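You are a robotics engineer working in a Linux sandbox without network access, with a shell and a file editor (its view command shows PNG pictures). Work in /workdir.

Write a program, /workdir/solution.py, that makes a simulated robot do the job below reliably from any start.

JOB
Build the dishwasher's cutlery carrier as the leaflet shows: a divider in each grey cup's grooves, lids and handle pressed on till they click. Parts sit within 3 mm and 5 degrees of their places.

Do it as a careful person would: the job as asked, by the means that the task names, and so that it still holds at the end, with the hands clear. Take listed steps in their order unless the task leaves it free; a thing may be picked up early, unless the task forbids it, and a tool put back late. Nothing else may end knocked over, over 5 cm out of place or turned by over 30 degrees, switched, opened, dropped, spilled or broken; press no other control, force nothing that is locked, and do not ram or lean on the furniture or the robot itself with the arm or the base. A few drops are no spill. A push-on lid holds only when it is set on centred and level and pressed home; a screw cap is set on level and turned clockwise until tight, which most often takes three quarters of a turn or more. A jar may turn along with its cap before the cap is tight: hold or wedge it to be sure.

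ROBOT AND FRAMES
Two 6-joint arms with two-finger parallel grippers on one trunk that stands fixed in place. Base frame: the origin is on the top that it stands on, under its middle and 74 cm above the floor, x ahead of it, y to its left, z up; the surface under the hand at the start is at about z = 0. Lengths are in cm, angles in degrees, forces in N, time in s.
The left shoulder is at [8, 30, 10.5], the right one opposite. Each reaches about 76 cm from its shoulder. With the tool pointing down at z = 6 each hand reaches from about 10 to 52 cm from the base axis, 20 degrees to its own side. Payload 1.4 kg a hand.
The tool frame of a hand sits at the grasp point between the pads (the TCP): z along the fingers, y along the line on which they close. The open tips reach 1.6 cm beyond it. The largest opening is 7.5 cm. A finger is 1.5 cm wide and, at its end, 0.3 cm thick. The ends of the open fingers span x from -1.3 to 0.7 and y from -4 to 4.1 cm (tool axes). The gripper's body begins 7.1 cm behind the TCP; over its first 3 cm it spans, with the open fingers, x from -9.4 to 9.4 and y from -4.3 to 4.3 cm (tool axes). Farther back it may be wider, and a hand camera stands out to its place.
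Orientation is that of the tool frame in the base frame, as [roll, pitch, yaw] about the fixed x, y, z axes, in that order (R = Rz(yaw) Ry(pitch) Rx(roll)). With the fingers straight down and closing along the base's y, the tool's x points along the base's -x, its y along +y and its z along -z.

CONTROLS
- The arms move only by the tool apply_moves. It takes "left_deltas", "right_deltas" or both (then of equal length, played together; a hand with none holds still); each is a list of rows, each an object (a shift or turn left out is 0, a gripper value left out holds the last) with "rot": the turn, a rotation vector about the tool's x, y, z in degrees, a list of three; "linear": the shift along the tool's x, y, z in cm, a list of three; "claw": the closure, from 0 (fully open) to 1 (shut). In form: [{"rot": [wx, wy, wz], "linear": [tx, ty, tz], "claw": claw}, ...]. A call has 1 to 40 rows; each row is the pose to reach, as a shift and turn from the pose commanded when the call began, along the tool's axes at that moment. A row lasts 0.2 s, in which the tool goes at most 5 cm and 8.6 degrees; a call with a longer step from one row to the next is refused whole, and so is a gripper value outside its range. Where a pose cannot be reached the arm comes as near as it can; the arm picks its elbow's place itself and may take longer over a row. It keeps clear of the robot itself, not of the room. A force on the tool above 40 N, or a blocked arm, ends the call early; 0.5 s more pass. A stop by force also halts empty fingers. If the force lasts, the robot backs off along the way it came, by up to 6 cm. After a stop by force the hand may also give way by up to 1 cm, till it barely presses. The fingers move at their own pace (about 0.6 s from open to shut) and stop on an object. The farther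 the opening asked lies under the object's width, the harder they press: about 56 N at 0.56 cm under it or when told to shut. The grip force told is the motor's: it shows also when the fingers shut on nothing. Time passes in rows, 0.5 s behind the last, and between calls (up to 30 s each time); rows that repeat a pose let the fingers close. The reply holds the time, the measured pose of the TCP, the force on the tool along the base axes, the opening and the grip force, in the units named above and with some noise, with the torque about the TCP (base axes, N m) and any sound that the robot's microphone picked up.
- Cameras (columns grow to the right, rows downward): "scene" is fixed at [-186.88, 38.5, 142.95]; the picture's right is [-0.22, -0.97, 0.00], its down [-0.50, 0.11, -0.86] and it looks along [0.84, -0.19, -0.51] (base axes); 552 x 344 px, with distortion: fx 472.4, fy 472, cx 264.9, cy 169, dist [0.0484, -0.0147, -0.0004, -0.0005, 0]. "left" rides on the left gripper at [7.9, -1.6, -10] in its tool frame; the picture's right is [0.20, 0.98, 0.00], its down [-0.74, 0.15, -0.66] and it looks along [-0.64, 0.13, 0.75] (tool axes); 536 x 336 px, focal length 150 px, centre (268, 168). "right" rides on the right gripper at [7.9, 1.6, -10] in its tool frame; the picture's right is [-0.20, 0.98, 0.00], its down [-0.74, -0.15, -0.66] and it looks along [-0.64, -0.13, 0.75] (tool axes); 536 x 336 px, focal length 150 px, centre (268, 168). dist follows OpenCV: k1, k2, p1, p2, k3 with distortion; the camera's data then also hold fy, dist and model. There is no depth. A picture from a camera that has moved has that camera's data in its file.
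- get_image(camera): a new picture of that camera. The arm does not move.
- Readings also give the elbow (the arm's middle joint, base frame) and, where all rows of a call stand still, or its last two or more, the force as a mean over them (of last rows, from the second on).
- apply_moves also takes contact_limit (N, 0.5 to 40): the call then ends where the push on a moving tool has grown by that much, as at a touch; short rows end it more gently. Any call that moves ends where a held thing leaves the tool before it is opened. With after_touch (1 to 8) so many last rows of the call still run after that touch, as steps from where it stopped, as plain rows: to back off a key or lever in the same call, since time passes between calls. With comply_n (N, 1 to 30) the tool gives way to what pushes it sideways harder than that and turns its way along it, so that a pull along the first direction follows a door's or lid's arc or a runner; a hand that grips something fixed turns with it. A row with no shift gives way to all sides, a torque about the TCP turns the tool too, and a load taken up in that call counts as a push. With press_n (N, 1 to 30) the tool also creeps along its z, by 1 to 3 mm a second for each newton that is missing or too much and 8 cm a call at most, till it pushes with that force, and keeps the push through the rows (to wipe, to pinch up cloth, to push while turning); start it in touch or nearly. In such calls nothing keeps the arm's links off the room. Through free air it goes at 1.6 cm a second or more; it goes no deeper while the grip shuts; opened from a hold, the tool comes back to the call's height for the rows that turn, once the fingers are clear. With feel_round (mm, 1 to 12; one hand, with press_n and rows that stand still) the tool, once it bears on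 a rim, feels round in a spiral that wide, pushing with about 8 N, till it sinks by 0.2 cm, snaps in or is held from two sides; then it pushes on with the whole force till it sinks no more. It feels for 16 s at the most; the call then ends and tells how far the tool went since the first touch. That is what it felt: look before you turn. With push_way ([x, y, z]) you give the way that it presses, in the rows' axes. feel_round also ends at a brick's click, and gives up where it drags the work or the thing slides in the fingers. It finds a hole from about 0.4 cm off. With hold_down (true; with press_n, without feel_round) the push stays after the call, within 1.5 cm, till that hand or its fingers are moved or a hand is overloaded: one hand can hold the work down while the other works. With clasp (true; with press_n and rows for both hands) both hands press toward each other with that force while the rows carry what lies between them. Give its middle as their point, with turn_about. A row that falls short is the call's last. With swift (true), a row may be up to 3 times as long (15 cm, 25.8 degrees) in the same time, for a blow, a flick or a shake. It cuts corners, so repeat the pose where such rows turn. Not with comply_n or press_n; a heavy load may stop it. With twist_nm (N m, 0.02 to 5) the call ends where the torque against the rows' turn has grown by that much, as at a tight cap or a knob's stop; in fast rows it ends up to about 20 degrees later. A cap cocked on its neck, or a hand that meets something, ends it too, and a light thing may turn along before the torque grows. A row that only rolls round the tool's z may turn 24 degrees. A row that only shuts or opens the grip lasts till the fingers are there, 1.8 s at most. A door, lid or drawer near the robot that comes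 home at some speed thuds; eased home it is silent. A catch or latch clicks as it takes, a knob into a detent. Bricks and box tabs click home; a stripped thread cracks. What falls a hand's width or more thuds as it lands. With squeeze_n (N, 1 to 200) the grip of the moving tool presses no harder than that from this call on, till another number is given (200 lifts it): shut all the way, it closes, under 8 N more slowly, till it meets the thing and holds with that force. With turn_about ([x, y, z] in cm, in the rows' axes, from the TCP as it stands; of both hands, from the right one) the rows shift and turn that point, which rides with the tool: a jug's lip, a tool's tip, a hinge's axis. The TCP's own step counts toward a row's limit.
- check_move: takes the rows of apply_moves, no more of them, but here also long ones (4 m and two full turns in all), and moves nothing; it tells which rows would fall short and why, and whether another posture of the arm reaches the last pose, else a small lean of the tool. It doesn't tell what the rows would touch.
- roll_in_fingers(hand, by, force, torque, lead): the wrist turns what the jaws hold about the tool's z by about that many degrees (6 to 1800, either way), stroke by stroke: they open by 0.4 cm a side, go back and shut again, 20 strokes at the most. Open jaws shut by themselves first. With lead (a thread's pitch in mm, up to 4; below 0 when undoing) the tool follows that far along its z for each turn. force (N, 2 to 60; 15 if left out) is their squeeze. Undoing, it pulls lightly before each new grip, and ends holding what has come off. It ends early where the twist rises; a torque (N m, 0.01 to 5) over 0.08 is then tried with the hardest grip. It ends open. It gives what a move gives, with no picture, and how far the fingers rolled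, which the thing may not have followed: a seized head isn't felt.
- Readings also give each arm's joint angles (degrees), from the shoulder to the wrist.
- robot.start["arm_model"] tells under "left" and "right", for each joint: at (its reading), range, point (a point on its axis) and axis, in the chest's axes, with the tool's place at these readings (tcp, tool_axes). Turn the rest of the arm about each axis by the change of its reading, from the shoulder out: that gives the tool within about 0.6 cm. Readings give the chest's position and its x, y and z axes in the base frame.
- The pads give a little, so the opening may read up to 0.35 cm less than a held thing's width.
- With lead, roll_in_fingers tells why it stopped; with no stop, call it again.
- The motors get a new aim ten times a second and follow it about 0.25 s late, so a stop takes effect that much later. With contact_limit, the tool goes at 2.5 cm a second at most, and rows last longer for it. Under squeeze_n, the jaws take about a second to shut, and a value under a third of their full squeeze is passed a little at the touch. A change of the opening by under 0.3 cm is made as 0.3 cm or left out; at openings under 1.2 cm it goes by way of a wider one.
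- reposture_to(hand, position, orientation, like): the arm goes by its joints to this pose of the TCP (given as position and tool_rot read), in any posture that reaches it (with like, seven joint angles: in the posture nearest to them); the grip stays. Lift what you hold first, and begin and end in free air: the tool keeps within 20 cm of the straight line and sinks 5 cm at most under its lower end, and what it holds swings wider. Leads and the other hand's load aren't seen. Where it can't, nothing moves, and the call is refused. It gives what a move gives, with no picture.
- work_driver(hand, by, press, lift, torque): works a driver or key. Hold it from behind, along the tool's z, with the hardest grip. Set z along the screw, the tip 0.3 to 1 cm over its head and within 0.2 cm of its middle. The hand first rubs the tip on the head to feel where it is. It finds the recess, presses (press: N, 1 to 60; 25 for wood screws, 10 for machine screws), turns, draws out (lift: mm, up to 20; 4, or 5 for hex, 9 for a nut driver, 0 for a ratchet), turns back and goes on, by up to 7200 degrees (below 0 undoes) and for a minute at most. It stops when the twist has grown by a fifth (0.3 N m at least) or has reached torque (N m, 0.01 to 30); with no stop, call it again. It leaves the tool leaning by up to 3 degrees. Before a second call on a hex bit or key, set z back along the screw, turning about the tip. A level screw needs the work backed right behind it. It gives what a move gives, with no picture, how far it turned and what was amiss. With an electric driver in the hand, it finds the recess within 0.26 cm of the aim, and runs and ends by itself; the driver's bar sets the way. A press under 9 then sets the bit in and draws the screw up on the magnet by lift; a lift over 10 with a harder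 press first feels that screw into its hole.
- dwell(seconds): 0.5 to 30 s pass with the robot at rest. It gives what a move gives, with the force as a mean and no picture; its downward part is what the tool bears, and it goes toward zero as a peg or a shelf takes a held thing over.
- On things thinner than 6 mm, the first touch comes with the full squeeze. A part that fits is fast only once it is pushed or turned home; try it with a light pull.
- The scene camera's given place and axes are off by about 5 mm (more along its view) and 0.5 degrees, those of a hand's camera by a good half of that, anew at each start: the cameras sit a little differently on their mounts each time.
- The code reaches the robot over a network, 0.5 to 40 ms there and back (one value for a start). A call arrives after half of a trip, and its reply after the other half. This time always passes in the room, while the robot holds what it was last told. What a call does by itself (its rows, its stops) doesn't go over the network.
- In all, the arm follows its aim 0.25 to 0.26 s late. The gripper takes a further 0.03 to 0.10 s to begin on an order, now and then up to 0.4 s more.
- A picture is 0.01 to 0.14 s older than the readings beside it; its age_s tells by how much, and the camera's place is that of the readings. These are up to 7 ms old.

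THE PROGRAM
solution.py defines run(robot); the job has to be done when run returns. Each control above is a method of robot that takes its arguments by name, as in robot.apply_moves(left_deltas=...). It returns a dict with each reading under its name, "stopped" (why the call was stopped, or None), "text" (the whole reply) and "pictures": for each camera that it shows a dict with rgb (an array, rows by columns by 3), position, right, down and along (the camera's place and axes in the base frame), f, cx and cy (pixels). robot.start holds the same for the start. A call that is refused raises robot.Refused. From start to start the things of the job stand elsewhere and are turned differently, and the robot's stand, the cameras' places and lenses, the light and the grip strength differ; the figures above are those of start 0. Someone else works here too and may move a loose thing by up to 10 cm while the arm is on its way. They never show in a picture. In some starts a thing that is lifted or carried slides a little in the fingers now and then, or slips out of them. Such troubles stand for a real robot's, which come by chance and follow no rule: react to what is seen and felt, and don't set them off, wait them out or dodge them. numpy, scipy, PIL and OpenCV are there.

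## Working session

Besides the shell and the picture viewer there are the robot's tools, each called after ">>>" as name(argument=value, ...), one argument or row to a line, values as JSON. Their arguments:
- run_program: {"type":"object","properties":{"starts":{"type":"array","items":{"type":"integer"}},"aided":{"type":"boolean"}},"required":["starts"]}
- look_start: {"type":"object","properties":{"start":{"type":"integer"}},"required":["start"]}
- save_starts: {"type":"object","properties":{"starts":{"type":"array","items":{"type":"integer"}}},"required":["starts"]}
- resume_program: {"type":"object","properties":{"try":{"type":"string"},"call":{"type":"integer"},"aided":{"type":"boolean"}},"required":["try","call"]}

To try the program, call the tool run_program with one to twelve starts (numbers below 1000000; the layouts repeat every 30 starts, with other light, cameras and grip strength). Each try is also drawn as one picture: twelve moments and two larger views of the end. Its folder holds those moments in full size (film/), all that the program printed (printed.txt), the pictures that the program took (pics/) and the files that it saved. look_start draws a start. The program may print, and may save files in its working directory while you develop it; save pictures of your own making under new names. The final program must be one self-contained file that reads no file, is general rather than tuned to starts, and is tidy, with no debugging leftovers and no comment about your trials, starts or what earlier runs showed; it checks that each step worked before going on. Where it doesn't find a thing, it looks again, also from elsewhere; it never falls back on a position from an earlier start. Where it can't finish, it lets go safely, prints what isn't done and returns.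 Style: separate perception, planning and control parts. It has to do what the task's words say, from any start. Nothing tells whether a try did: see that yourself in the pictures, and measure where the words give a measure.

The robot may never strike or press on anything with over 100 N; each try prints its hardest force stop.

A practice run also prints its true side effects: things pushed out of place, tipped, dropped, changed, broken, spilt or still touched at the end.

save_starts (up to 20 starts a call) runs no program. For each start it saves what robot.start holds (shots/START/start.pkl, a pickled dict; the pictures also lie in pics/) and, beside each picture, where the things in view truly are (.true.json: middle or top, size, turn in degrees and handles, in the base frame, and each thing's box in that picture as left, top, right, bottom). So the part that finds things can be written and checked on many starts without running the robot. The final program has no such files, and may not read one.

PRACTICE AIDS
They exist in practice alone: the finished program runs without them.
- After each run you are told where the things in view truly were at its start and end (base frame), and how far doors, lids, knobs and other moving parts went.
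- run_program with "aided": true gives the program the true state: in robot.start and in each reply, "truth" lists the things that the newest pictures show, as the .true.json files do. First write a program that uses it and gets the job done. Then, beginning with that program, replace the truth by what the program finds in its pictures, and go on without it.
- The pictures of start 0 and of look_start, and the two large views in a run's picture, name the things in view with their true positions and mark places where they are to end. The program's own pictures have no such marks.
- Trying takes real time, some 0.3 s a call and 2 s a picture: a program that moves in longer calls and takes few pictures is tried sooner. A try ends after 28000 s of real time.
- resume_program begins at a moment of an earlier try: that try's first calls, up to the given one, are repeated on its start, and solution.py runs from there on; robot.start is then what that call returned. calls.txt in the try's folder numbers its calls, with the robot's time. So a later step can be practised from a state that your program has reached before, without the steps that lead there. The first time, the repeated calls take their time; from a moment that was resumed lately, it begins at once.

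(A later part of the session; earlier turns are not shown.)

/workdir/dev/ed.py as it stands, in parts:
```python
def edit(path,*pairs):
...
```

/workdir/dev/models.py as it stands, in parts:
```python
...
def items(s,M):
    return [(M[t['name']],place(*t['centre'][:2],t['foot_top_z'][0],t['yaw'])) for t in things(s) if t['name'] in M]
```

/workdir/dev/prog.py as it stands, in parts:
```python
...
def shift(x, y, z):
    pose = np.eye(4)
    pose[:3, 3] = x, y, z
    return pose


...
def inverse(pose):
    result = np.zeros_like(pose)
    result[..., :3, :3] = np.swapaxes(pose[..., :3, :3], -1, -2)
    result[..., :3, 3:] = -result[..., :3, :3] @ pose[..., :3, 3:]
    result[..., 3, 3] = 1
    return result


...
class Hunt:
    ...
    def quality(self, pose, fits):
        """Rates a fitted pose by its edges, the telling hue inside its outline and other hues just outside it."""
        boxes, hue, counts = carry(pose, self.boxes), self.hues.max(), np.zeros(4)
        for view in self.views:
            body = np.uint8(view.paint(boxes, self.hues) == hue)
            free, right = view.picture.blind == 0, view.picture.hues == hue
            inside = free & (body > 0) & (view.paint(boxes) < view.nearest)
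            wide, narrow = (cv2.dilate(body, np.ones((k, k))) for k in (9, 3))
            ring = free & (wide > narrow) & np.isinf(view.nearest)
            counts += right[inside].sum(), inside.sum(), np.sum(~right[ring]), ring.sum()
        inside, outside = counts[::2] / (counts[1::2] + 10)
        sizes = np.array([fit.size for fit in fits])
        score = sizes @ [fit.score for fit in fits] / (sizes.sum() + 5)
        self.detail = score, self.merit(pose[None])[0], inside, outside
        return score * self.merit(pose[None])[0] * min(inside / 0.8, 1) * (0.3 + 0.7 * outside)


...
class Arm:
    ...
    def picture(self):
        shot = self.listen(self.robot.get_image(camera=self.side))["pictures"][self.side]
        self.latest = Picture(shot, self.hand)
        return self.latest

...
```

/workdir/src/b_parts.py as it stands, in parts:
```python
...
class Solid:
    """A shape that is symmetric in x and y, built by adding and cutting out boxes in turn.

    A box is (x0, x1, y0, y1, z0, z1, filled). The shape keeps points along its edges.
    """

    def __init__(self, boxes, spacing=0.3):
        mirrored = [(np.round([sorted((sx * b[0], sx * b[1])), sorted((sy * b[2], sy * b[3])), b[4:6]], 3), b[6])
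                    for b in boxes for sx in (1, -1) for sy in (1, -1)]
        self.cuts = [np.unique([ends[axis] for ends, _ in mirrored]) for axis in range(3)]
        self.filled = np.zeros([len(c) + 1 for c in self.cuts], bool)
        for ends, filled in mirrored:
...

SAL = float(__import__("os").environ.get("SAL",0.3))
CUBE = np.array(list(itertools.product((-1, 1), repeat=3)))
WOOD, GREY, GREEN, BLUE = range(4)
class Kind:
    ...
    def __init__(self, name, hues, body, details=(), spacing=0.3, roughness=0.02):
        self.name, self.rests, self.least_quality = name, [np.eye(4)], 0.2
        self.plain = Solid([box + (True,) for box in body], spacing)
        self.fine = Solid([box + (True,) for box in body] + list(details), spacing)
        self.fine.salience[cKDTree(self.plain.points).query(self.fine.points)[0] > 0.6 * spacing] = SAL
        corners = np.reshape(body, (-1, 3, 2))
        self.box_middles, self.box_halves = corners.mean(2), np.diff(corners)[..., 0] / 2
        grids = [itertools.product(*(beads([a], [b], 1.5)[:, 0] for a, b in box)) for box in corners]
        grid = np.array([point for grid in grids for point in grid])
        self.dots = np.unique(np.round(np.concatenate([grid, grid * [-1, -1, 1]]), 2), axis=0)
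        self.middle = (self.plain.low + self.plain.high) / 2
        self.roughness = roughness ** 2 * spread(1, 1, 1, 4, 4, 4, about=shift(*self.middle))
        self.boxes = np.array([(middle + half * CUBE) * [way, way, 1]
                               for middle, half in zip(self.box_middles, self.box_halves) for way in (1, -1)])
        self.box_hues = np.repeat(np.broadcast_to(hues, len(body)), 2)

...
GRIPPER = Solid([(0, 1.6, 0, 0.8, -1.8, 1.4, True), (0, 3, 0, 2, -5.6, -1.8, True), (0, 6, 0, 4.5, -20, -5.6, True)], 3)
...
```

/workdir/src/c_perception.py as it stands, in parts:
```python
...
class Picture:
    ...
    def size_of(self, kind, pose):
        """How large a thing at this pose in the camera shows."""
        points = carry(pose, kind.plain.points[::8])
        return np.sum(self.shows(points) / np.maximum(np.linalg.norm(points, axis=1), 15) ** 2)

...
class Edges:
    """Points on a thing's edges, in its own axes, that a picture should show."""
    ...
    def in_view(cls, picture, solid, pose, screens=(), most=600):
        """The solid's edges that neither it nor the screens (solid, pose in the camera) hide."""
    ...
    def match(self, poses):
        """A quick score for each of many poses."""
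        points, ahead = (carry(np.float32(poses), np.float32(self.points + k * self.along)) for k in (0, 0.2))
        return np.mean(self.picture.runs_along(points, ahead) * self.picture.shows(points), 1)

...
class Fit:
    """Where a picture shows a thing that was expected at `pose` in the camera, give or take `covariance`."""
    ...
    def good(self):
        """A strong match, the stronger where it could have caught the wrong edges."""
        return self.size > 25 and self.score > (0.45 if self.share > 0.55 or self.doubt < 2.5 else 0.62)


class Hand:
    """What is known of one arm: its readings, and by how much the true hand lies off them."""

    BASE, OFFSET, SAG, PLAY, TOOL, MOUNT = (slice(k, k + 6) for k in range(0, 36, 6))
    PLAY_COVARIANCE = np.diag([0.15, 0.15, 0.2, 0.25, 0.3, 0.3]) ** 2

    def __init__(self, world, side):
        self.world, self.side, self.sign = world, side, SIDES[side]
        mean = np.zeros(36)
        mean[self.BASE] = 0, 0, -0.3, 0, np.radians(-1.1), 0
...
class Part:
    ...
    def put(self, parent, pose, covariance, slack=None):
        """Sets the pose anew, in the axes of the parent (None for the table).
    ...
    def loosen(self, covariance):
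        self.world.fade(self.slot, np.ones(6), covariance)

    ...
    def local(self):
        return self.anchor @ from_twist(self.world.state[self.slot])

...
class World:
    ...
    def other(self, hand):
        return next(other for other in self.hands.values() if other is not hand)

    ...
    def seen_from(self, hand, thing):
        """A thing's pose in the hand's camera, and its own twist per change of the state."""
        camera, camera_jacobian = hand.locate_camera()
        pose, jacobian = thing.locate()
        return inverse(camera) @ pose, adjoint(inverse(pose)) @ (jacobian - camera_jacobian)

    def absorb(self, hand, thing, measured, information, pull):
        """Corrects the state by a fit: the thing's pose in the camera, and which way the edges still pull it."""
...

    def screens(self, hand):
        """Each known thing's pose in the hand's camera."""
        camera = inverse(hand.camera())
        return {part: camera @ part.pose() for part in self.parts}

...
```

```bash
cd /workdir && cat src/g_job.py; cat dev/harness.py; cat solution.py; cat dev/build.py
```

```text
# ======================================================================================
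# The job
# ======================================================================================

class Builder:
    """Works through the leaflet, checking each step and looking again when one fails."""

    EASY = 4.5

    def __init__(self, robot):
        self.world = world = World()
        self.arms = {hand: Arm(robot, world, side) for side, hand in world.hands.items()}
        self.frame, self.seats, self.racks, self.setbacks = world.add(FRAME), [], {}, 0
        for kind in [GREEN_CUP, GREEN_LID] + [BLUE_LID] * 3:
            world.add(kind)
        for kind, stand, xs in ((DIVIDER, DIVIDER_STAND, (-DIVIDER_PITCH, 0, DIVIDER_PITCH)), (HANDLE, HANDLE_STAND, (0,))):
            holder = world.add(stand)
            for x in xs:
                rack = Seat(kind, holder, shift(x, 0, STAND_FLOOR), stand.plain.high[2] - STAND_FLOOR,
                            spread(0.1, 0.07, 0.02, 1, 0.2, 0.5))
                rack.fill(world.add(kind))
                self.racks[rack.part] = rack
        for kind in [LEAFLET] + [GREY_CUP] * 3:
            world.add(kind)

    def note(self, *words):
        pass

    # Looking

    def survey(self):
        """Sweeps both cameras over the table and finds what is on it."""
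        pictures = []
        for arm in self.arms.values():
            arm.rise()
        for hand, arm in self.arms.items():
            for count, view in enumerate(SWEEP):
                arm.follow([arm.aim, survey_joints(hand.sign, *view)])
                pictures.append(arm.picture())
                if count < 3:
                    self.world.measure_mount(hand, pictures[-1])
            arm.follow([arm.aim, parked_joints(hand.sign)])
        calibrate(self.world, pictures)
        for root in self.world.missing():
            find(self.world, pictures, root)

    def seek(self, root):
        """Looks for a missing thing from fresh viewpoints, first from those that show where it last was."""
        def shown(view):
            hand, joints = view
            return self.arms[hand].latest.size_of(root.kind, inverse(hand.camera_at(joints)) @ root.pose())

        views = [(hand, survey_joints(hand.sign, *view + self.world.rng.uniform(-12, 3, 2)))
                 for hand in self.arms if not self.world.load(hand) for view in SWEEP]
        views.sort(key=shown, reverse=True)
        pictures = []
        for batch in (views[:4], views[4:9], views[9:]):
            for hand, joints in sorted(batch, key=lambda view: (view[0].sign, view[1][5] > 0, view[1][0])):
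                arm = self.use(hand)
                arm.travel(joints)
                arm.look()
                pictures.append(arm.latest)
            if batch and find(self.world, pictures, root):
                return
        raise Setback(f"cannot find the {root.kind.name}")

    def confirm(self, arms, *parts):
        """Looks at parts; a thing on the table that no camera shows where it should be counts as lost."""
        fits = [item for arm in arms for item in arm.look(*parts).items()]
        for root in {part.root() for part in parts}:
            own = [fit for part, fit in fits if part.root() is root]
            if root.parent is None and not any(fit.good() for fit in own) and sum(fit.size for fit in own) > 40:
                root.lose()
                raise Setback(f"the {root.kind.name} is not where it was")

    def watcher(self, arm, entry):
        """Brings the other arm's camera round to watch the handle, if there is room for it."""
        other = self.arms[self.world.other(arm.hand)]
        for joints in side_views(self.world, other.picture(), entry)[::15]:
            with contextlib.suppress(Setback):
                other.travel(joints)
                return [other]
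        return []

    # Handling

    def use(self, hand):
        """The arm of that hand, the other one having made way."""
        self.park(self.world.other(hand))
        return self.arms[hand]

    def park(self, hand):
        if np.abs(hand.joints - parked_joints(hand.sign)).max() > 5:
            self.arms[hand].travel(parked_joints(hand.sign))

    def pinch(self, arm, part, grip):
        arm.travel(arm.joints_for(part.pose() @ grip.pose @ grip.back), grip.opening)
        self.confirm([arm], part)
        arm.slide(part.pose() @ grip.pose @ shift(*0.65 * grip.back[:3, 3]))
        try:
            self.confirm([arm], part)
            arm.settle(part.pose() @ grip.pose, 0.2)
            arm.grip()
            self.note("width", arm.hand.opening)
            if not arm.holds(grip):
                part.root().lose()
                raise Setback(f"missed the {part.kind.name}")
        except Setback:
            self.withdraw(arm, grip)
            raise
        arm.hand.grip = grip

    def withdraw(self, arm, grip):
        arm.set_opening(grip.opening)
        arm.slide(arm.hand.pose() @ grip.back)

    def take(self, arm, part, grip):
        hand = arm.hand
        self.pinch(arm, part, grip)
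        off = to_twist(inverse(hand.pose()) @ part.pose() @ grip.pose) * [1, 0, 1, 0, 1, 0]
        part.put(hand, from_twist(off) @ inverse(grip.pose), spread(0.12, 0.04, 0.12, 0.4, 0.6, 0.4, about=grip.pose),
                 spread(0.2, 0.01, 0.4, 0.1, 4, 0.1, about=grip.pose))
        arm.slide(raised(hand.pose(), 3))
        arm.look(part)

    def set_down(self, arm, part, pose):
        arm.travel(arm.joints_for(raised(pose, 3) @ inverse(part.local())))
        arm.look(part)
        arm.slide(raised(pose, -0.1) @ inverse(part.local()), speed=1.0)
        part.lay(pose)

    def enter(self, arm, cameras, part, entry, sweep):
        """One attempt to bring the part from its waiting pose past the rims of the seat."""
        def tool(pose):
            return pose @ inverse(part.local())

        tip, holder = (part.local() @ entry.flip @ entry.tip)[:3, 3], entry.seat.holder
        self.confirm(cameras, part, holder)
        arm.settle(tool(entry.poised()), 0.25, tip, 2)
        self.confirm(cameras, part, holder)
        arm.settle(tool(entry.poised()), 0.15, tip, 2)
        for paths in entry.stages(sweep):
            for speed, poses in paths:
                arm.slide(*map(tool, poses), speed=speed)
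            for camera in cameras:
                camera.look(part, holder)
            self.note("level", entry.height(poses[-1]), entry.height(part.pose()), to_twist(inverse(entry.seat.pose() @ entry.flip) @ part.pose()) * [1, 1, 1, 57, 57, 57])
            if not entry.reached(part.pose(), poses[-1]):
                return False
        return True

    def lower(self, arm, part, seat, tool):
        """Takes a part that is inside its seat down to the bottom, where a lid or the handle has to click."""
        if seat.depth > 1:
            arm.slide(raised(tool, -0.2), speed=1.0, contact_limit=12)
        return part.kind not in CLICKING or seat not in self.seats or arm.press(seat.pose()[:3, 3])

    def insert(self, arm, part, entry):
        """Seats the held part, trying anew if it meets a rim."""
        def tool(pose):
            return pose @ inverse(part.local())

        seat, cameras, arm.clicked = entry.seat, [arm], False
        arm.travel(arm.joints_for(tool(entry.approach()[0])))
        if part.kind is HANDLE:
            arm.look(part, seat.holder)
            arm.slide(tool(entry.waiting()))
            cameras += self.watcher(arm, entry)
        try:
            for sweep in (0.3, 0.4, 0.4, 0.5):
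                if self.enter(arm, cameras, part, entry, sweep) and self.lower(arm, part, seat, tool(entry.pose(0))):
                    self.note("lowered", entry.height(part.pose()))
                    seat.fill(part, 0.2 + max(entry.height(part.pose()), 0))
                    return
                self.note("attempt failed")
                arm.slide(tool(entry.pose(seat.depth + 0.5)), tool(entry.waiting()))
                for root in (part, seat.holder.root()):
                    root.loosen(root.slack / 4)
            raise Setback(f"the {part.kind.name} does not go in")
        except Setback:
            if part.parent is arm.hand:
                self.use(arm.hand).slide(*map(tool, entry.approach()[::-1]))
            raise

    def carry_out(self, step):
        arm, part, place = self.use(step.hand), step.part, step.place
        self.note(part.kind.name, step.hand.side, "cost", step.cost, step.grip.pose[:3, 3], place.entry.corner if place.entry else place.pose[:2, 3])
        if part.parent is not step.hand:
            self.take(arm, part, step.grip)
        if place.entry:
            self.insert(arm, part, place.entry)
        else:
            self.set_down(arm, part, place.pose)
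        self.withdraw(arm, step.grip)
        self.confirm([arm], part)

    def push_home(self, seat):
        """Grips a part that stands too high in its seat and takes it down."""
        part = seat.part
        seat.pushes += 1
        place = Place(raised(part.pose(), -seat.rise()), [part.pose()])
        step = Mover(self.world, part).direct([place])
        self.note("push home", part.kind.name, seat.rise(), step.cost)
        if step.cost < np.inf:
            arm = self.use(step.hand)
            self.pinch(arm, part, step.grip)
            arm.clicked = False
            try:
                self.lower(arm, part, seat, raised(arm.hand.pose(), -seat.rise()))
                seat.fill(part, 0.3)
            finally:
                self.withdraw(arm, step.grip)
            self.confirm([arm], part)

    def haul(self, step):
        """Draws the carrier across the table by one of its parts."""
        arm, part = self.use(step.hand), step.part
        self.note("haul", part.kind.name, step.hand.side, step.cost, step.place.pose[:2, 3])
        self.pinch(arm, part, step.grip)
        to_tool, to_frame = (inverse(part.pose()) @ pose for pose in (arm.hand.pose(), self.frame.pose()))
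        try:
            arm.slide(*[raised(pose, 0.15) @ to_tool for pose in step.place.way], speed=0.8, contact_limit=15)
        finally:
            pose = arm.hand.pose() @ inverse(to_tool) @ to_frame
            self.frame.lay(on_table(*pose[:2, 3], heading(pose)), 0.4)
            self.withdraw(arm, step.grip)
        self.confirm([arm], part, self.frame)

    # The leaflet's order

    def next_seat(self):
        """The first empty seat."""
        if not self.seats:
            way = np.sign(np.cos(np.radians(heading(self.frame.pose()) - HANDY_YAW)))
            self.seats = [Seat(kind, self.frame, shift(way * BAY_PITCH * bay, 0, FRAME_FLOOR), FRAME_WALL - FRAME_FLOOR,
                               spread(0.06, 0.07, 0.02, 0.1, 0.1, 0.6))
                          for kind, bay in ((GREY_CUP, 1.5), (GREY_CUP, 0.5), (GREY_CUP, -0.5), (GREEN_CUP, -1.5))]
        cups = [seat.part for seat in self.seats[:4]]
        if len(self.seats) == 4 and all(cups):
            snug = spread(0.03, 0.03, 0.02, 0.2, 0.2, 0.4)
            self.seats += [Seat(DIVIDER, cup, shift(0, 0, CUP_FLOOR), CUP_HEIGHT - CUP_FLOOR, snug) for cup in cups[:3]]
            self.seats += [Seat(kind, cup, shift(0, 0, CUP_HEIGHT - LID_SKIRT_HEIGHT), LID_SKIRT_HEIGHT, snug)
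                           for cup, kind in zip(cups, [BLUE_LID] * 3 + [GREEN_LID])]
            self.seats += [Seat(HANDLE, self.frame, shift(0, 0, FRAME_FLOOR), SOCKET_TOP - FRAME_FLOOR,
                                spread(0.08, 0.08, 0.03, 1.5, 0.1, 0.3))]
        return next((seat for seat in self.seats if seat.part is None), None)

    def advance(self):
        """Does the next thing that the job needs. Returns False once nothing is left."""
        if not self.frame.found:
            self.seek(self.frame)
        seat = self.next_seat()
        proud = [other for other in self.seats if other.part and other.rise() > 0.4 and other.pushes < 2]
        if proud and not any(map(self.world.load, self.arms)):
            self.push_home(proud[0])
            return True
        if seat is None:
            return False
        spare = [part for part in self.world.stock
                 if part.kind is seat.kind and all(part is not other.part for other in self.seats)]
        held = [part for part in spare if part.parent in self.arms]
        for part in held or spare:
            if not part.root().found:
                self.seek(part.root())
        step = choose_step(self.world, held or spare, seat, 0.7 * self.setbacks)
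        if held and (step.cost == np.inf or self.setbacks % 3 == 2):
            step = self.put_away(held[0])
        elif not held and step.cost > (2 * self.EASY if seat.kind in CUPS + LIDS else self.EASY):
            haul = choose_haul(self.world, self.frame)
            step = haul if haul.cost < np.inf else step
        if step.cost == np.inf:
            for part in [] if held else spare:
                part.root().lose()
            raise Setback(f"no way to seat a {seat.kind.name}")
        if step.part.root() is self.frame and not step.place.entry:
            self.haul(step)
        else:
            self.carry_out(step)
        self.setbacks *= seat.part is None
        return True

    def put_away(self, part):
        """The step that returns a held part to its stand or sets it on the table."""
        mover = Mover(self.world, part)
        return mover.direct(self.racks[part].places() if part in self.racks else mover.spots())

    def work(self):
        for _ in range(80):
            try:
                if not self.advance():
                    return
            except (Setback, ValueError) as setback:
                print("Setback:", setback)
                self.note("SETBACK", repr(setback))
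                self.setbacks += 1
                if self.setbacks > 9:
                    return

    def let_go(self, arm, part):
        """Puts a held part away, or else lowers it onto what lies beneath."""
        with contextlib.suppress(Setback):
            step = self.put_away(part)
            if step.cost < np.inf:
                self.carry_out(step)
        if part.parent is arm.hand:
            with contextlib.suppress(Setback):
                arm.slide(raised(arm.hand.pose(), -carry(part.pose(), part.kind.dots)[:, 2].min()), contact_limit=6)
            part.lose()
            self.withdraw(arm, arm.hand.grip)

    def leave(self):
        """Lets go of anything still held, takes the hands away and tells what is left undone."""
        for hand, arm in self.arms.items():
            with contextlib.suppress(Setback):
                if part := self.world.load(hand):
                    self.let_go(arm, part)
                self.park(hand)
        undone = [part.kind for part in self.world.stock if part.kind in (*CUPS, *LIDS, DIVIDER, HANDLE)]
        for seat in self.seats:
            if seat.part and seat.rise() < 0.4:
                undone.remove(seat.kind)
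        print("Not in place: " + ", ".join(kind.name for kind in undone) if undone else "The carrier is built.")


def run(robot):
    builder = Builder(robot)
    try:
        builder.survey()
        builder.work()
    finally:
        builder.leave()
"""development harness: logs every call, can seed the world from the truth, checkpoints for resume"""
from util import *
import prog, json, traceback
from layouts import things
class Tap:
    def __init__(s,robot): s.r=robot; s.start=robot.start; s.Refused=robot.Refused; s.n=0; s.t=robot.start.get('t',0); s.last=None; s.truth=robot.start.get('truth')
    def __getattr__(s,name):
        f=getattr(s.r,name)
        def g(**kw):
            s.n+=1; rep=f(**kw); s.last=rep
            if 't' in rep: s.t=rep['t']
            if 'truth' in rep and rep['truth']:
                s.truth=rep['truth']
                for t in tlist(s.truth):
                    TRUTH[:]=[o for o in TRUTH if not (o['name']==t['name'] and np.linalg.norm(np.subtract(o['centre'],t['centre']))<3)]+[t]
            if name!='get_image':
                side='left' if 'left_deltas' in kw else 'right'
                extra=[l for l in rep['text'].split('\n') if not l.startswith(('t:','left_','right_','chest')) and 'joints allow' not in l]
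                rows=kw.get(side+'_deltas',[])
                if CFG.get('calls'): out(f"   #{s.n} t={s.t:.1f} {side[0]} rows={len(rows)}",{k:v for k,v in kw.items() if 'deltas' not in k},np.array(rep[side+'_position']),'F',np.array(rep[side+'_wrist_force']),'w',rep[side+'_grip_width'],' | '.join(extra)[:300])
                LOG.append(dict(kind='move',n=s.n,kw=kw,rep={k:v for k,v in rep.items() if k!='pictures'}))
            return rep
        return g
TRUTH=[]; LOG=[]; CFG={}; FILE=[None]
def out(*a):
    if FILE[0] is None: FILE[0]=open('trace.txt','w')
    print(*[('%.2f'%x if isinstance(x,float) else x) for x in a],file=FILE[0],flush=True)
def flush(): save()
def startno(): return int(os.getcwd().split('start')[-1].split('_')[0])
def tlist(truth): return truth['things'] if isinstance(truth,dict) else (truth or [])
def truth_of(part,truth):
    c=carry(part.pose(),((part.kind.fine.low+part.kind.fine.high)/2)[None])[0]
    T=[t for t in tlist(truth) if KIND.get(t['name']) is part.kind]
    if not T: return None,c
    t=min(T,key=lambda t:np.linalg.norm(t['centre']-c)); return t,c
def pname(p): return p.kind.name.replace(' ','_')+str([q for q in p.world.stock if q.kind is p.kind].index(p))
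def snapshot(w): return dict(state=w.state.copy(),cov=np.float32(w.covariance),joints={k:(h.joints,h.opening) for k,h in w.hands.items()},
    parts=[(p.kind.name,p.slot,None if p.parent is None else p.parent.side if isinstance(p.parent,Hand) else w.stock.index(p.parent),p.anchor,p.slack,p.found) for p in w.stock])
KINDS={k.name:k for k in vars(prog).values() if isinstance(k,Kind)}
def restore(d):
    w=World()
    for name,slot,par,anchor,slack,*f in d['parts']:
        p=Part(w,KINDS[name]); p.slot,p.anchor,p.slack,p.found=slot,anchor,slack,f[0] if f else True; w.stock.append(p)
    for p,e in zip(w.stock,d['parts']): p.parent=None if e[2] is None else w.hands[e[2]] if isinstance(e[2],str) else w.stock[e[2]]
    w.state=d['state'].copy(); w.covariance=np.float64(d['cov'])+1e-10*np.eye(len(w.state))
    for k,h in w.hands.items(): h.joints,h.opening=d['joints'][k]
    return w
def patch(tap):
    pic0=Arm.picture; track0=World.track
    def picture(s):
        p=pic0(s); k=sum(e['kind']=='pic' for e in LOG); p.k=k
        LOG.append(dict(kind='pic',k=k,n=tap.n,t=tap.t,h=s.side,pic={a:b for a,b in tap.last['pictures'][s.side].items() if a!='rgb'},truth=tap.last.get('truth'),before=snapshot(s.world),tag=''))
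        return p
    def track(s,hand,pic,wanted=(),**kw):
        T0=hand.pose(); A0={p:(p.anchor,p.local()) for p in s.stock}; fits=track0(s,hand,pic,wanted,**kw)
        for p in s.stock:
            if p.anchor is not A0[p][0]: out('  SLIP',pname(p),to_twist(inverse(A0[p][1])@p.local())*[1,1,1,57,57,57])
        e=[e for e in LOG if e['kind']=='pic'][pic.k]; e['after']=snapshot(s); e['after']['cov']=None; e['wanted']=[s.stock.index(p) for p in wanted]
        txt=''
        for p in wanted:
            f=fits[p]; txt+=f" {pname(p)}:{f.score:.2f}/{f.size:.0f}/{f.share:.2f}{'' if f.good() else ' BAD'}{' SHIFTED' if getattr(f,'shifted',0) else ''}"
            t,c=truth_of(p,e['truth'])
            if t and CFG.get('err',1): txt+=f" e={c-t['centre']} {((heading(p.pose())-t['yaw']+90)%180-90):.1f} tilt {np.degrees(np.arccos(min(1,p.pose()[2,2]))):.1f}/{t['tilt']}"
        out(f"  pic{pic.k} #{tap.n} t={tap.t:.1f} {hand.side[0]} jump %.2f %.2f"%gap(T0,hand.pose()),txt,'others',' '.join('%.2f'%f.score+(f'!{pname(p)}/{f.size:.0f}/{f.share:.1f}' if f.score<.36 and f.size>40 and f.share>.5 else '') for p,f in fits.items() if p not in wanted))
        return fits
    Arm.picture=picture; World.track=track
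    find0=prog.find
    def find(w,pics,root):
        t0=time.process_time(); ok=find0(w,pics,root); t,c=truth_of(root,TRUTH) if ok else (None,None)
        out('  find',pname(root),ok,len(pics),'pics',['%.2f'%r[0] for r in w.log],root.pose()[:2,3],'%.0f'%heading(root.pose()),'err',(c-t['centre'])[:2] if t else '-','%.0fs'%(time.process_time()-t0)); return ok
    prog.find=find
    adv0=Builder.advance
    def advance(b):
        seat=b.next_seat() if b.frame.found else None
        if seat and seat.kind.name in CFG.get('ck',()) and seat.kind.name not in CFG.setdefault('done',[]): CFG['done'].append(seat.kind.name); checkpoint(b,tap,seat.kind.name)
        return adv0(b)
    Builder.advance=advance
    Builder.note=lambda s,*a: out(f'[{tap.t:.1f} #{tap.n}]',*a)
class Pk(pickle.Pickler):
    def persistent_id(s,o): return ('kind',o.name) if isinstance(o,Kind) else ('tap',) if isinstance(o,Tap) else None
def checkpoint(b,tap,tag=''):
    with open(f'ck_{tap.n}.pkl','wb') as f: Pk(f).dump(b)
    out('CHECKPOINT',tap.n,tag)
def load_checkpoint(path,tap):
    u=pickle.Unpickler(open(path,'rb')); u.persistent_load=lambda i: KINDS[i[1]] if i[0]=='kind' else tap
    return u.load()
def seed(w,s,noise=.3):
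    rng=np.random.default_rng(0)
    for t in things(s%30):
        if t['name'] in KIND and t['name']!='divider': w.add(KIND[t['name']],None,tpose(t)@on_table(*rng.normal(0,noise,2),rng.normal(0,3*noise)),spread(.4,.4,.02,.05,.05,2),LOOSE)
    D=[t for t in things(s%30) if t['name']=='divider']
    if not w.all(DIVIDER_STAND): w.add(DIVIDER_STAND,None,on_table(*np.mean([t['centre'][:2] for t in D],0),D[0]['yaw']),spread(.4,.4,.02,.05,.05,2),LOOSE)
    for k in (-1,0,1): w.add(DIVIDER,w.all(DIVIDER_STAND)[0],shift(k*DIVIDER_PITCH,0,STAND_FLOOR),spread(.08,.05,.02,1,.3,.5))
    if not w.all(HANDLE_STAND): w.add(HANDLE_STAND,None,shift(0,0,-1.2)@w.all(HANDLE)[0].pose(),spread(.4,.4,.02,.05,.05,2),LOOSE)
    w.all(HANDLE)[0].put(w.all(HANDLE_STAND)[0],shift(0,0,STAND_FLOOR),spread(.1,.1,.02,1,.1,.4))
def save():
    pickle.dump(LOG,open('log.pkl','wb'))
def guarded(f,robot):
    tap=Tap(robot); patch(tap); t0=time.time()
    try: f(tap)
    except Exception: out(traceback.format_exc()); print(traceback.format_exc()[-600:])
    finally: save(); print('calls',tap.n,'sim',tap.t,'real %.0f cpu %.0f'%(time.time()-t0,time.process_time()))
import sys; sys.path.insert(0,'/workdir/dev')
from harness import *
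CFG['calls']=1; CFG['ck']=('handle',)
def run(robot): guarded(prog.run,robot)
import glob
def build(out='/workdir/dev/prog.py'):
    open(out,'w').write(''.join(open(f).read() for f in sorted(glob.glob('/workdir/src/*.py'))).rstrip()+'\n')
if __name__=='__main__': build()
```

```bash
cd /workdir && cp -r src dev/src_v5 && cat dev/t_alias.py dev/view.py dev/t_find.py dev/ed.py dev/summ.py; ls dev runs
```

```text
from view import *
import glob
rng=np.random.default_rng(1); cases=[]
for run in ('014_start37','014_start33','014_start48','014_start34','014_start54'):
    P=load(run)
    for i in range(17,len(P),3):
        e=P[i]
        if 'after' not in e or (run.endswith('37') and i>56): continue
        cases.append((run,i,e))
P=load('014_start37'); cases+=[('37x',63,P[63])]
def scores(e):
    w=world_of(e); h=w.hands[e['h']]; pic=mkpic(h,e['pic']); sc=w.screens(h); res=[]
    for p in w.largest_first(h,pic)[:3]:
        if p.kind not in CUPS: continue
        scr=[(o.kind.plain,T) for o,T in sc.items() if o is not p]
        f=[Fit(pic,p.kind,sc[p]@shift(*d,0),spread(.1,.1,.05,.5,.5,1),scr,rng) for d in ((0,0),(0,.975),(0,-.975),(1.04,0),(-1.04,0))]
        if f[0].size>60 and f[0].share>.3: res.append((f[0].score,max(g.score for g in f[1:]),f[0].size))
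    return res
R=[]
for run,i,e in cases:
    r=scores(e); R+=r
print(r)
R=np.array(R); m=R[:,0]-R[:,1]
print(len(R),'true',np.percentile(R[:,0],[2,10,50,90]),'alias',np.percentile(R[:,1],[10,50,90,98]),'margin',np.percentile(m,[0,2,10,50]),'size',np.percentile(R[:,2],[10,50]))
"""view.py RUN 'indices' [cols] [scale] [crop x0,y0,x1,y1] ; overlay of the tracked models"""
from harness import *
def load(run):
    import glob
    d=glob.glob(f'/workdir/runs/{run}')[0]
    P=[e for e in pickle.load(open(d+'/log.pkl','rb')) if e['kind']=='pic']
    F=sorted(glob.glob(d+'/pics/*.png'),key=lambda f:int(os.path.basename(f).split('_')[0]))[-len(P):]
    class Lazy(dict):
        def __missing__(s,k): return cv2.imread(s['file'])[...,::-1].copy()
    for e,f in zip(P,F): e['pic']=Lazy(e['pic'],file=f)
    return P
def world_of(e,which='after'):
    d=dict(e.get(which) or e['before'])
    if d['cov'] is None: d['cov']=np.eye(len(d['state']))
    return restore(d)
if __name__=='__main__':
    P=load(sys.argv[1]); idx=eval(sys.argv[2]); cols=int(sys.argv[3]) if len(sys.argv)>3 else 2; S=int(sys.argv[4]) if len(sys.argv)>4 else 2
    crop=eval(sys.argv[5]) if len(sys.argv)>5 else None; mode=sys.argv[6] if len(sys.argv)>6 else 'o'
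    ims=[];labs=[]
    for i in idx:
        e=P[i]; w=world_of(e); h=w.hands[e['h']]; pic=mkpic(h,e['pic'])
        for m in mode:
            im=overlay(w,h,pic,S) if m=='o' else cv2.resize(np.ascontiguousarray((255*(pic.rgb[...,::-1]/255.)**.8).astype(np.uint8)),None,fx=S,fy=S,interpolation=cv2.INTER_CUBIC)
            if crop: im=im[crop[1]*S:crop[3]*S,crop[0]*S:crop[2]*S]
            ims.append(im); labs.append(f"{i} t={e['t']}")
    mont(ims,'/workdir/dev/m.png',cols,1,rot=False,labels=labs)
from t_feat import *
V=len(sys.argv)>2
def errs(w,T,lim=(.4,2.5)):
    r=''; E=[(p,*truth_of(p,T)) for p in w.parts]; m=np.median([(c-t['centre'])[:2] for p,t,c in E if t],0)
    for p,t,c in E:
        if t:
            d=np.linalg.norm((c-t['centre'])[:2]-m); a=((heading(p.pose())-t['yaw']+90)%180-90)
            if d>lim[0]+.4 or abs(a)>lim[1] or p.kind is LEAFLET: r+=f' {pname(p)} {(c-t["centre"])[:2]-m} {a:.0f}'
    return f'gauge {m}'+r
if __name__=='__main__':
  for run in sys.argv[1].split(','):
    b,w,pics,T=setup(run); pics=pics[:8]+pics[9:17]; t0=time.time()
    calibrate(w,pics); t1=time.time(); a=f'{len(w.parts)} '
    if V:
        for k in (GREY_CUP,BLUE_LID,GREEN_LID,GREEN_CUP,FRAME): w.add(k)
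    for root in w.missing():
        t2=time.time(); ok=find(w,pics,root)
        a+=f' {pname(root)}:'+','.join('%d'%(r[0]*100) for r in w.log)
        if V: print('   ',pname(root),ok,'%.0fs'%(time.time()-t2),[('%.2f'%r[0],np.round(r[2],2).tolist(),r[1][:2,3].round().tolist()) for r in w.log[:2]])
    t2=time.time(); sc=[]
    for p in pics:
        with w.as_in(p) as h: sc.append(np.median([f.score for f in w.track(h,p).values() if f.size>25] or [0]))
    print(run,'%.0f+%.0fs'%(t1-t0,t2-t1),a); print('    scores',''.join('%d'%(x*10) for x in sc),errs(w,T),'MISSING',[pname(p) for p in w.missing()],flush=True)
def edit(path,*pairs):
    path='/workdir/'+path; s=open(path).read()
    for a,b in zip(pairs[::2],pairs[1::2]):
        if isinstance(a,tuple):
            assert s.count(a[0])==1,(path,'start',s.count(a[0]),a[0]); i=s.index(a[0]); j=s.index(a[1],i+1) if a[1] else len(s); s=s[:i]+b+s[j:]
        else:
            assert s.count(a)==1,(path,s.count(a),a); s=s.replace(a,b)
    open(path,'w').write(s)
import sys,glob,re
for d in sorted(glob.glob(f'/workdir/runs/{sys.argv[1]}*')):
    s=''
    for l in open(d+'/trace.txt'):
        m=re.match(r'\[([\d.]+) #(\d+)\] (.*)',l)
        if l.startswith('  SLIP'): s+='S' if len(sys.argv)<3 else '\n'+l.rstrip()
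        elif l.startswith('  find') and 'False' in l: s+=' NF:'+l.split()[1]
        elif l.startswith('Traceback'): s+=' CRASH'
        elif m:
            t=m[3]
            if ' cost ' in t: w=t.split(' cost ')[0].split(); s+=' '+''.join(x[0] for x in w[:-1]).replace('gc','c')+w[-1][0].upper()
            elif t.startswith('haul'): s+=' haul'
            elif t.startswith('push'): s+=' PUSH'
            elif t.startswith('attempt'): s+='x'
            elif t.startswith('SETBACK'): s+=f'!({m[1][:-2]})'
    print(d.split('/')[-1],s)
dev:
V5.pkl
V5b.pkl
__pycache__
a0.txt
a1.txt
build.py
cal0.py
cal1.py
cal2.py
cal_16.pkl
cal_20.pkl
col.pkl
e1.py
ed.py
expl.py
f1.pkl
f2.pkl
fing.py
fric.npy
fric.py
geo0.py
geo1.py
geo2.py
geo3.py
harness.py
kin.py
kin0.py
lay0.png
lay1.png
lay2.png
layouts.py
lev.py
m.png
m1.png
models.py
mont.py
o1.txt
o2.txt
ortho.py
p0.txt
p1.txt
plot.py
prog.py
showlog.py
src_v1
src_v2
src_v3
src_v4
src_v5
stiff.py
stiff2.py
summ.py
t_32.py
t_alias.py
t_arm.py
t_col.py
t_cover.py
t_feat.py
t_feat2.py
t_find.py
t_h.py
t_hg.py
t_plan.py
t_route.py
t_sv.py
t_track.py
t_x.py
top.py
util.py
view.py
vis.py
zoom.py

runs:
002_start1
004_start0
005_start0
006_start14
006_start16
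006_start20
006_start4
007_start0
007_start14
007_start18
007_start4
008_start0
008_start14
008_start18
008_start4
009_start0
009_start14
009_start18
009_start4
010_start11
010_start2
010_start23
010_start5
011_start1
011_start12
011_start17
011_start2
011_start22
011_start27
011_start3
011_start9
012_start31
012_start32
012_start33
012_start40
013_start32
013_start33
013_start37
013_start40
013_start44
013_start49
013_start50
013_start54
014_start32
014_start33
014_start34
014_start37
014_start40
014_start48
014_start52
014_start54
```

```bash
cd /workdir/dev && cp prog.py prog_old.py && cat > e1.py <<'EOF'
from ed import edit
edit('src/b_parts.py','''SAL = float(__import__("os").environ.get("SAL",0.3))
''','','''> 0.6 * spacing] = SAL''','''> 0.6 * spacing] = 0.3''',
'''    A box is (x0, x1, y0, y1, z0, z1, filled). The shape keeps points along its edges.''',
'''    A box is (x0, x1, y0, y1, z0, z1, filled). The shape keeps points along its edges;
    their salience is the share of them that is worth looking for.''')
edit('src/c_perception.py',
('''    def screens(self, hand):''',None),
'''    def poses_in(self, hand):
        """Each known thing's pose in the hand's camera."""
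        camera = inverse(hand.camera())
        return {part: camera @ part.pose() for part in self.parts}

    def screens(self, hand, part):
        """The shapes that may hide a part from the hand's camera, with their poses in it."""
        gripper = GRIPPER, inverse(hand.camera()) @ self.other(hand).pose() @ shift(-1, 0, 0)
        return [(other.kind.plain, pose) for other, pose in self.poses_in(hand).items() if other is not part] + [gripper]

    def largest_first(self, hand, picture):
        poses = self.poses_in(hand)
        return sorted(poses, key=lambda part: -picture.size_of(part.kind, poses[part]))

    def fit(self, hand, picture, part):
        """Fits one part where it is expected, and takes a good fit in."""
        pose, jacobian = self.seen_from(hand, part)
        fit = Fit(picture, part.kind, pose, jacobian @ self.covariance @ jacobian.T, self.screens(hand, part), self.rng)
        if fit.good():
            self.absorb(hand, part, fit.pose, fit.information, fit.pull)
        return fit

    def likely_slips(self, hand, picture, link, part):
        """The wide motions of a link that bring one of its parts best onto the picture's edges."""
        pose, own, slips = self.seen_from(hand, part)[0], inverse(link.pose()) @ part.pose(), link.slips(2500)
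        edges = Edges.in_view(picture, part.kind.plain, pose, self.screens(hand, part), 100)
        return slips[np.argsort(-edges.match(pose @ inverse(own) @ slips @ own))[:3]] if len(edges.points) else []

    def follow(self, hand, picture, link, parts, widely=False):
        """Fits the parts that move with a link: as expected or, if that suits them all clearly better, shifted."""
        def moment():
            return self.state.copy(), self.covariance.copy(), link.anchor

        def outcome(handicap):
            fits = {part: self.fit(hand, picture, part) for part in parts}
            result = mean_score(fits.values()) - handicap, fits, moment()
            self.state, self.covariance, link.anchor = start[0].copy(), start[1].copy(), start[2]
            return result

        start = moment()
        expected = outcome(0)
        rivals, plain_to_see = [], [part for part, fit in expected[1].items() if fit.share > 0.25]
        if plain_to_see and expected[0] < 0.7:
            link.loosen(link.slack)
            rivals.append(outcome(0.05))
        if plain_to_see and widely:
            for slip in self.likely_slips(hand, picture, link, plain_to_see[0]):
                link.put(link.parent, link.local() @ slip, link.slack / 2, link.slack)
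                rivals.append(outcome(0.12))
        rivals = [rival for rival in rivals if rival[0] > 0.42 and any(fit.good() for fit in rival[1].values())]
        _, fits, (self.state, self.covariance, link.anchor) = max([expected] + rivals, key=lambda result: result[0])
        return fits

    def track(self, hand, picture, wanted=(), most=6):
        """Fits the wanted things and those that show best, what the other hand holds last, and returns their fits."""
        order = [part for rank, part in enumerate(self.largest_first(hand, picture)) if rank < most or part in wanted]
        order.sort(key=lambda part: part.parent is self.other(hand))
        assemblies, fits = {}, {}
        for part in order:
            assemblies.setdefault(part.root(), []).append(part)
        for root, parts in assemblies.items():
            fits.update(self.follow(hand, picture, root, parts))
        for root, parts in assemblies.items():
            own = [fits[part] for part in parts]
            if set(parts) & set(wanted) and mean_score(own) < 0.55 and sum(fit.size for fit in own) > 40:
                fits.update(self.follow(hand, picture, root, parts, widely=True))
        for part, fit in list(fits.items()):
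            if part.root() is not part and fit.score < 0.55 and fit.size > 40 and (part in wanted or fit.share > 0.5):
                fits.update(self.follow(hand, picture, part, [part], widely=True))
        return fits

''',
'''class Hand:
''','''def mean_score(fits):
    return sum(fit.size * fit.score for fit in fits) / (sum(fit.size for fit in fits) + 1)


class Hand:
''')
edit('src/d_search.py','''        sizes = np.array([fit.size for fit in fits])
        score = sizes @ [fit.score for fit in fits] / (sizes.sum() + 5)
''','''        score = mean_score(fits)
''')
EOF
python3 e1.py && python3 build.py && grep -n "screens(" *.py | grep -v "^prog" ; cat util.py; cat t_track.py | head -40
```

```text
e1.py:8:('''    def screens(self, hand):''',None),
e1.py:14:    def screens(self, hand, part):
e1.py:26:        fit = Fit(picture, part.kind, pose, jacobian @ self.covariance @ jacobian.T, self.screens(hand, part), self.rng)
e1.py:34:        edges = Edges.in_view(picture, part.kind.plain, pose, self.screens(hand, part), 100)
ortho.py:3:    w=world_of(e); h=w.hands[e['h']]; pic=mkpic(h,e['pic']); p=w.parts[idx]; sc=w.screens(h)
t_alias.py:12:    w=world_of(e); h=w.hands[e['h']]; pic=mkpic(h,e['pic']); sc=w.screens(h); res=[]
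t_col.py:16:        sc=w.screens(h); cover=np.zeros((336,536),np.uint8)
t_feat.py:33:    for p in pics: p.hand.assume(p.joints); w.track(p.hand,p); true.append([(q.kind,T_) for q,T_ in w.screens(p.hand).items()])
util.py:11:    sc=w.screens(hand)
import os; os.environ['OMP_NUM_THREADS']='1'; os.environ['OPENBLAS_NUM_THREADS']='1'
import sys,pickle,time,numpy as np,cv2
sys.path.insert(0,'/workdir/dev')
from prog import *
from mont import mont
np.set_printoptions(precision=2,suppress=True,linewidth=200)
KIND={'cutlery cup':GREY_CUP,'small-parts cup':GREEN_CUP,'slotted lid':BLUE_LID,'mesh lid':GREEN_LID,'divider':DIVIDER,'carrier frame':FRAME,'carrier handle':HANDLE,'divider stand':DIVIDER_STAND,'handle stand':HANDLE_STAND}
def tpose(t): return shift(*t['centre'][:2],t['foot_top_z'][0])@turn('z',t['yaw'])
def overlay(w,hand,pic,S=3,fits=None,parts=None):
    im=cv2.resize(np.ascontiguousarray((255*(pic.rgb[...,::-1]/255.)**.8).astype(np.uint8)),None,fx=S,fy=S,interpolation=cv2.INTER_CUBIC)
    sc=w.screens(hand)
    for p,T in sc.items():
        if parts and p not in parts: continue
        e=Edges.in_view(pic,p.kind.fine,T,[(k.kind.plain,v) for k,v in sc.items() if k is not p],2000)
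        for u,v in (pic.project(carry(T,e.points))+.5)*S-.5: cv2.circle(im,(int(u*8),int(v*8)),6,(0,255,255) if p.parent is hand else (0,0,255),-1,cv2.LINE_AA,3)
    c,_=cv2.findContours(cv2.resize(pic.blind,None,fx=S,fy=S),cv2.RETR_LIST,cv2.CHAIN_APPROX_SIMPLE); cv2.drawContours(im,c,-1,(0,255,0),1)
    return im
def mkpic(hand,shot):
    return Picture(shot,hand)
from util import *
from showlog import pics
from layouts import things
run=sys.argv[1]; s=int(run.split('start')[1])
w=World(); rng=np.random.default_rng(0); tr={}
for t in things(s):
    if t['name'] in KIND:
        p=w.add(KIND[t['name']],None,tpose(t)@on_table(*rng.normal(0,.4,2),rng.normal(0,2)),spread(.5,.5,.02,.05,.05,3)); tr[p]=tpose(t)
ims=[];cnt={'left':0,'right':0}
for i,e in enumerate(pics(run)):
    h=w.hands[e['h']]; h.read(e['rep']); t0=time.time()
    pic=mkpic(h,e['pic'])
    if cnt[e['h']]<2 and h.opening>7.4: w.measure_mount(h,pic); cnt[e['h']]+=1; pic=mkpic(h,e['pic'])
    T0=h.pose(); fits=w.track(h,pic)
    print(i,e['h'][0],'%.2fs'%(time.time()-t0),'moved %.2f %.2f'%gap(T0,h.pose()),' '.join('%s:%.2f/%d'%(p.kind.name[:2]+p.kind.name[-3:],f.score,f.size) for p,f in fits.items()))
    if i in eval(sys.argv[2]): ims.append(overlay(w,h,pic,2))
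for p in w.parts: 
    d=to_twist(p.pose()@inverse(tr[p])); print(p.kind.name,p.pose()[:3,3]-tr[p][:3,3],np.degrees(d[3:]))
for h in w.hands.values(): print(w.state[h.slot].reshape(6,6)*np.array([[1,1,1,57,57,57],[1]*6,[1]*6,[1]*6,[1,1,1,57,57,57],[1,1,1,57,57,57]]))
mont(ims,'m.png',2,1)
```

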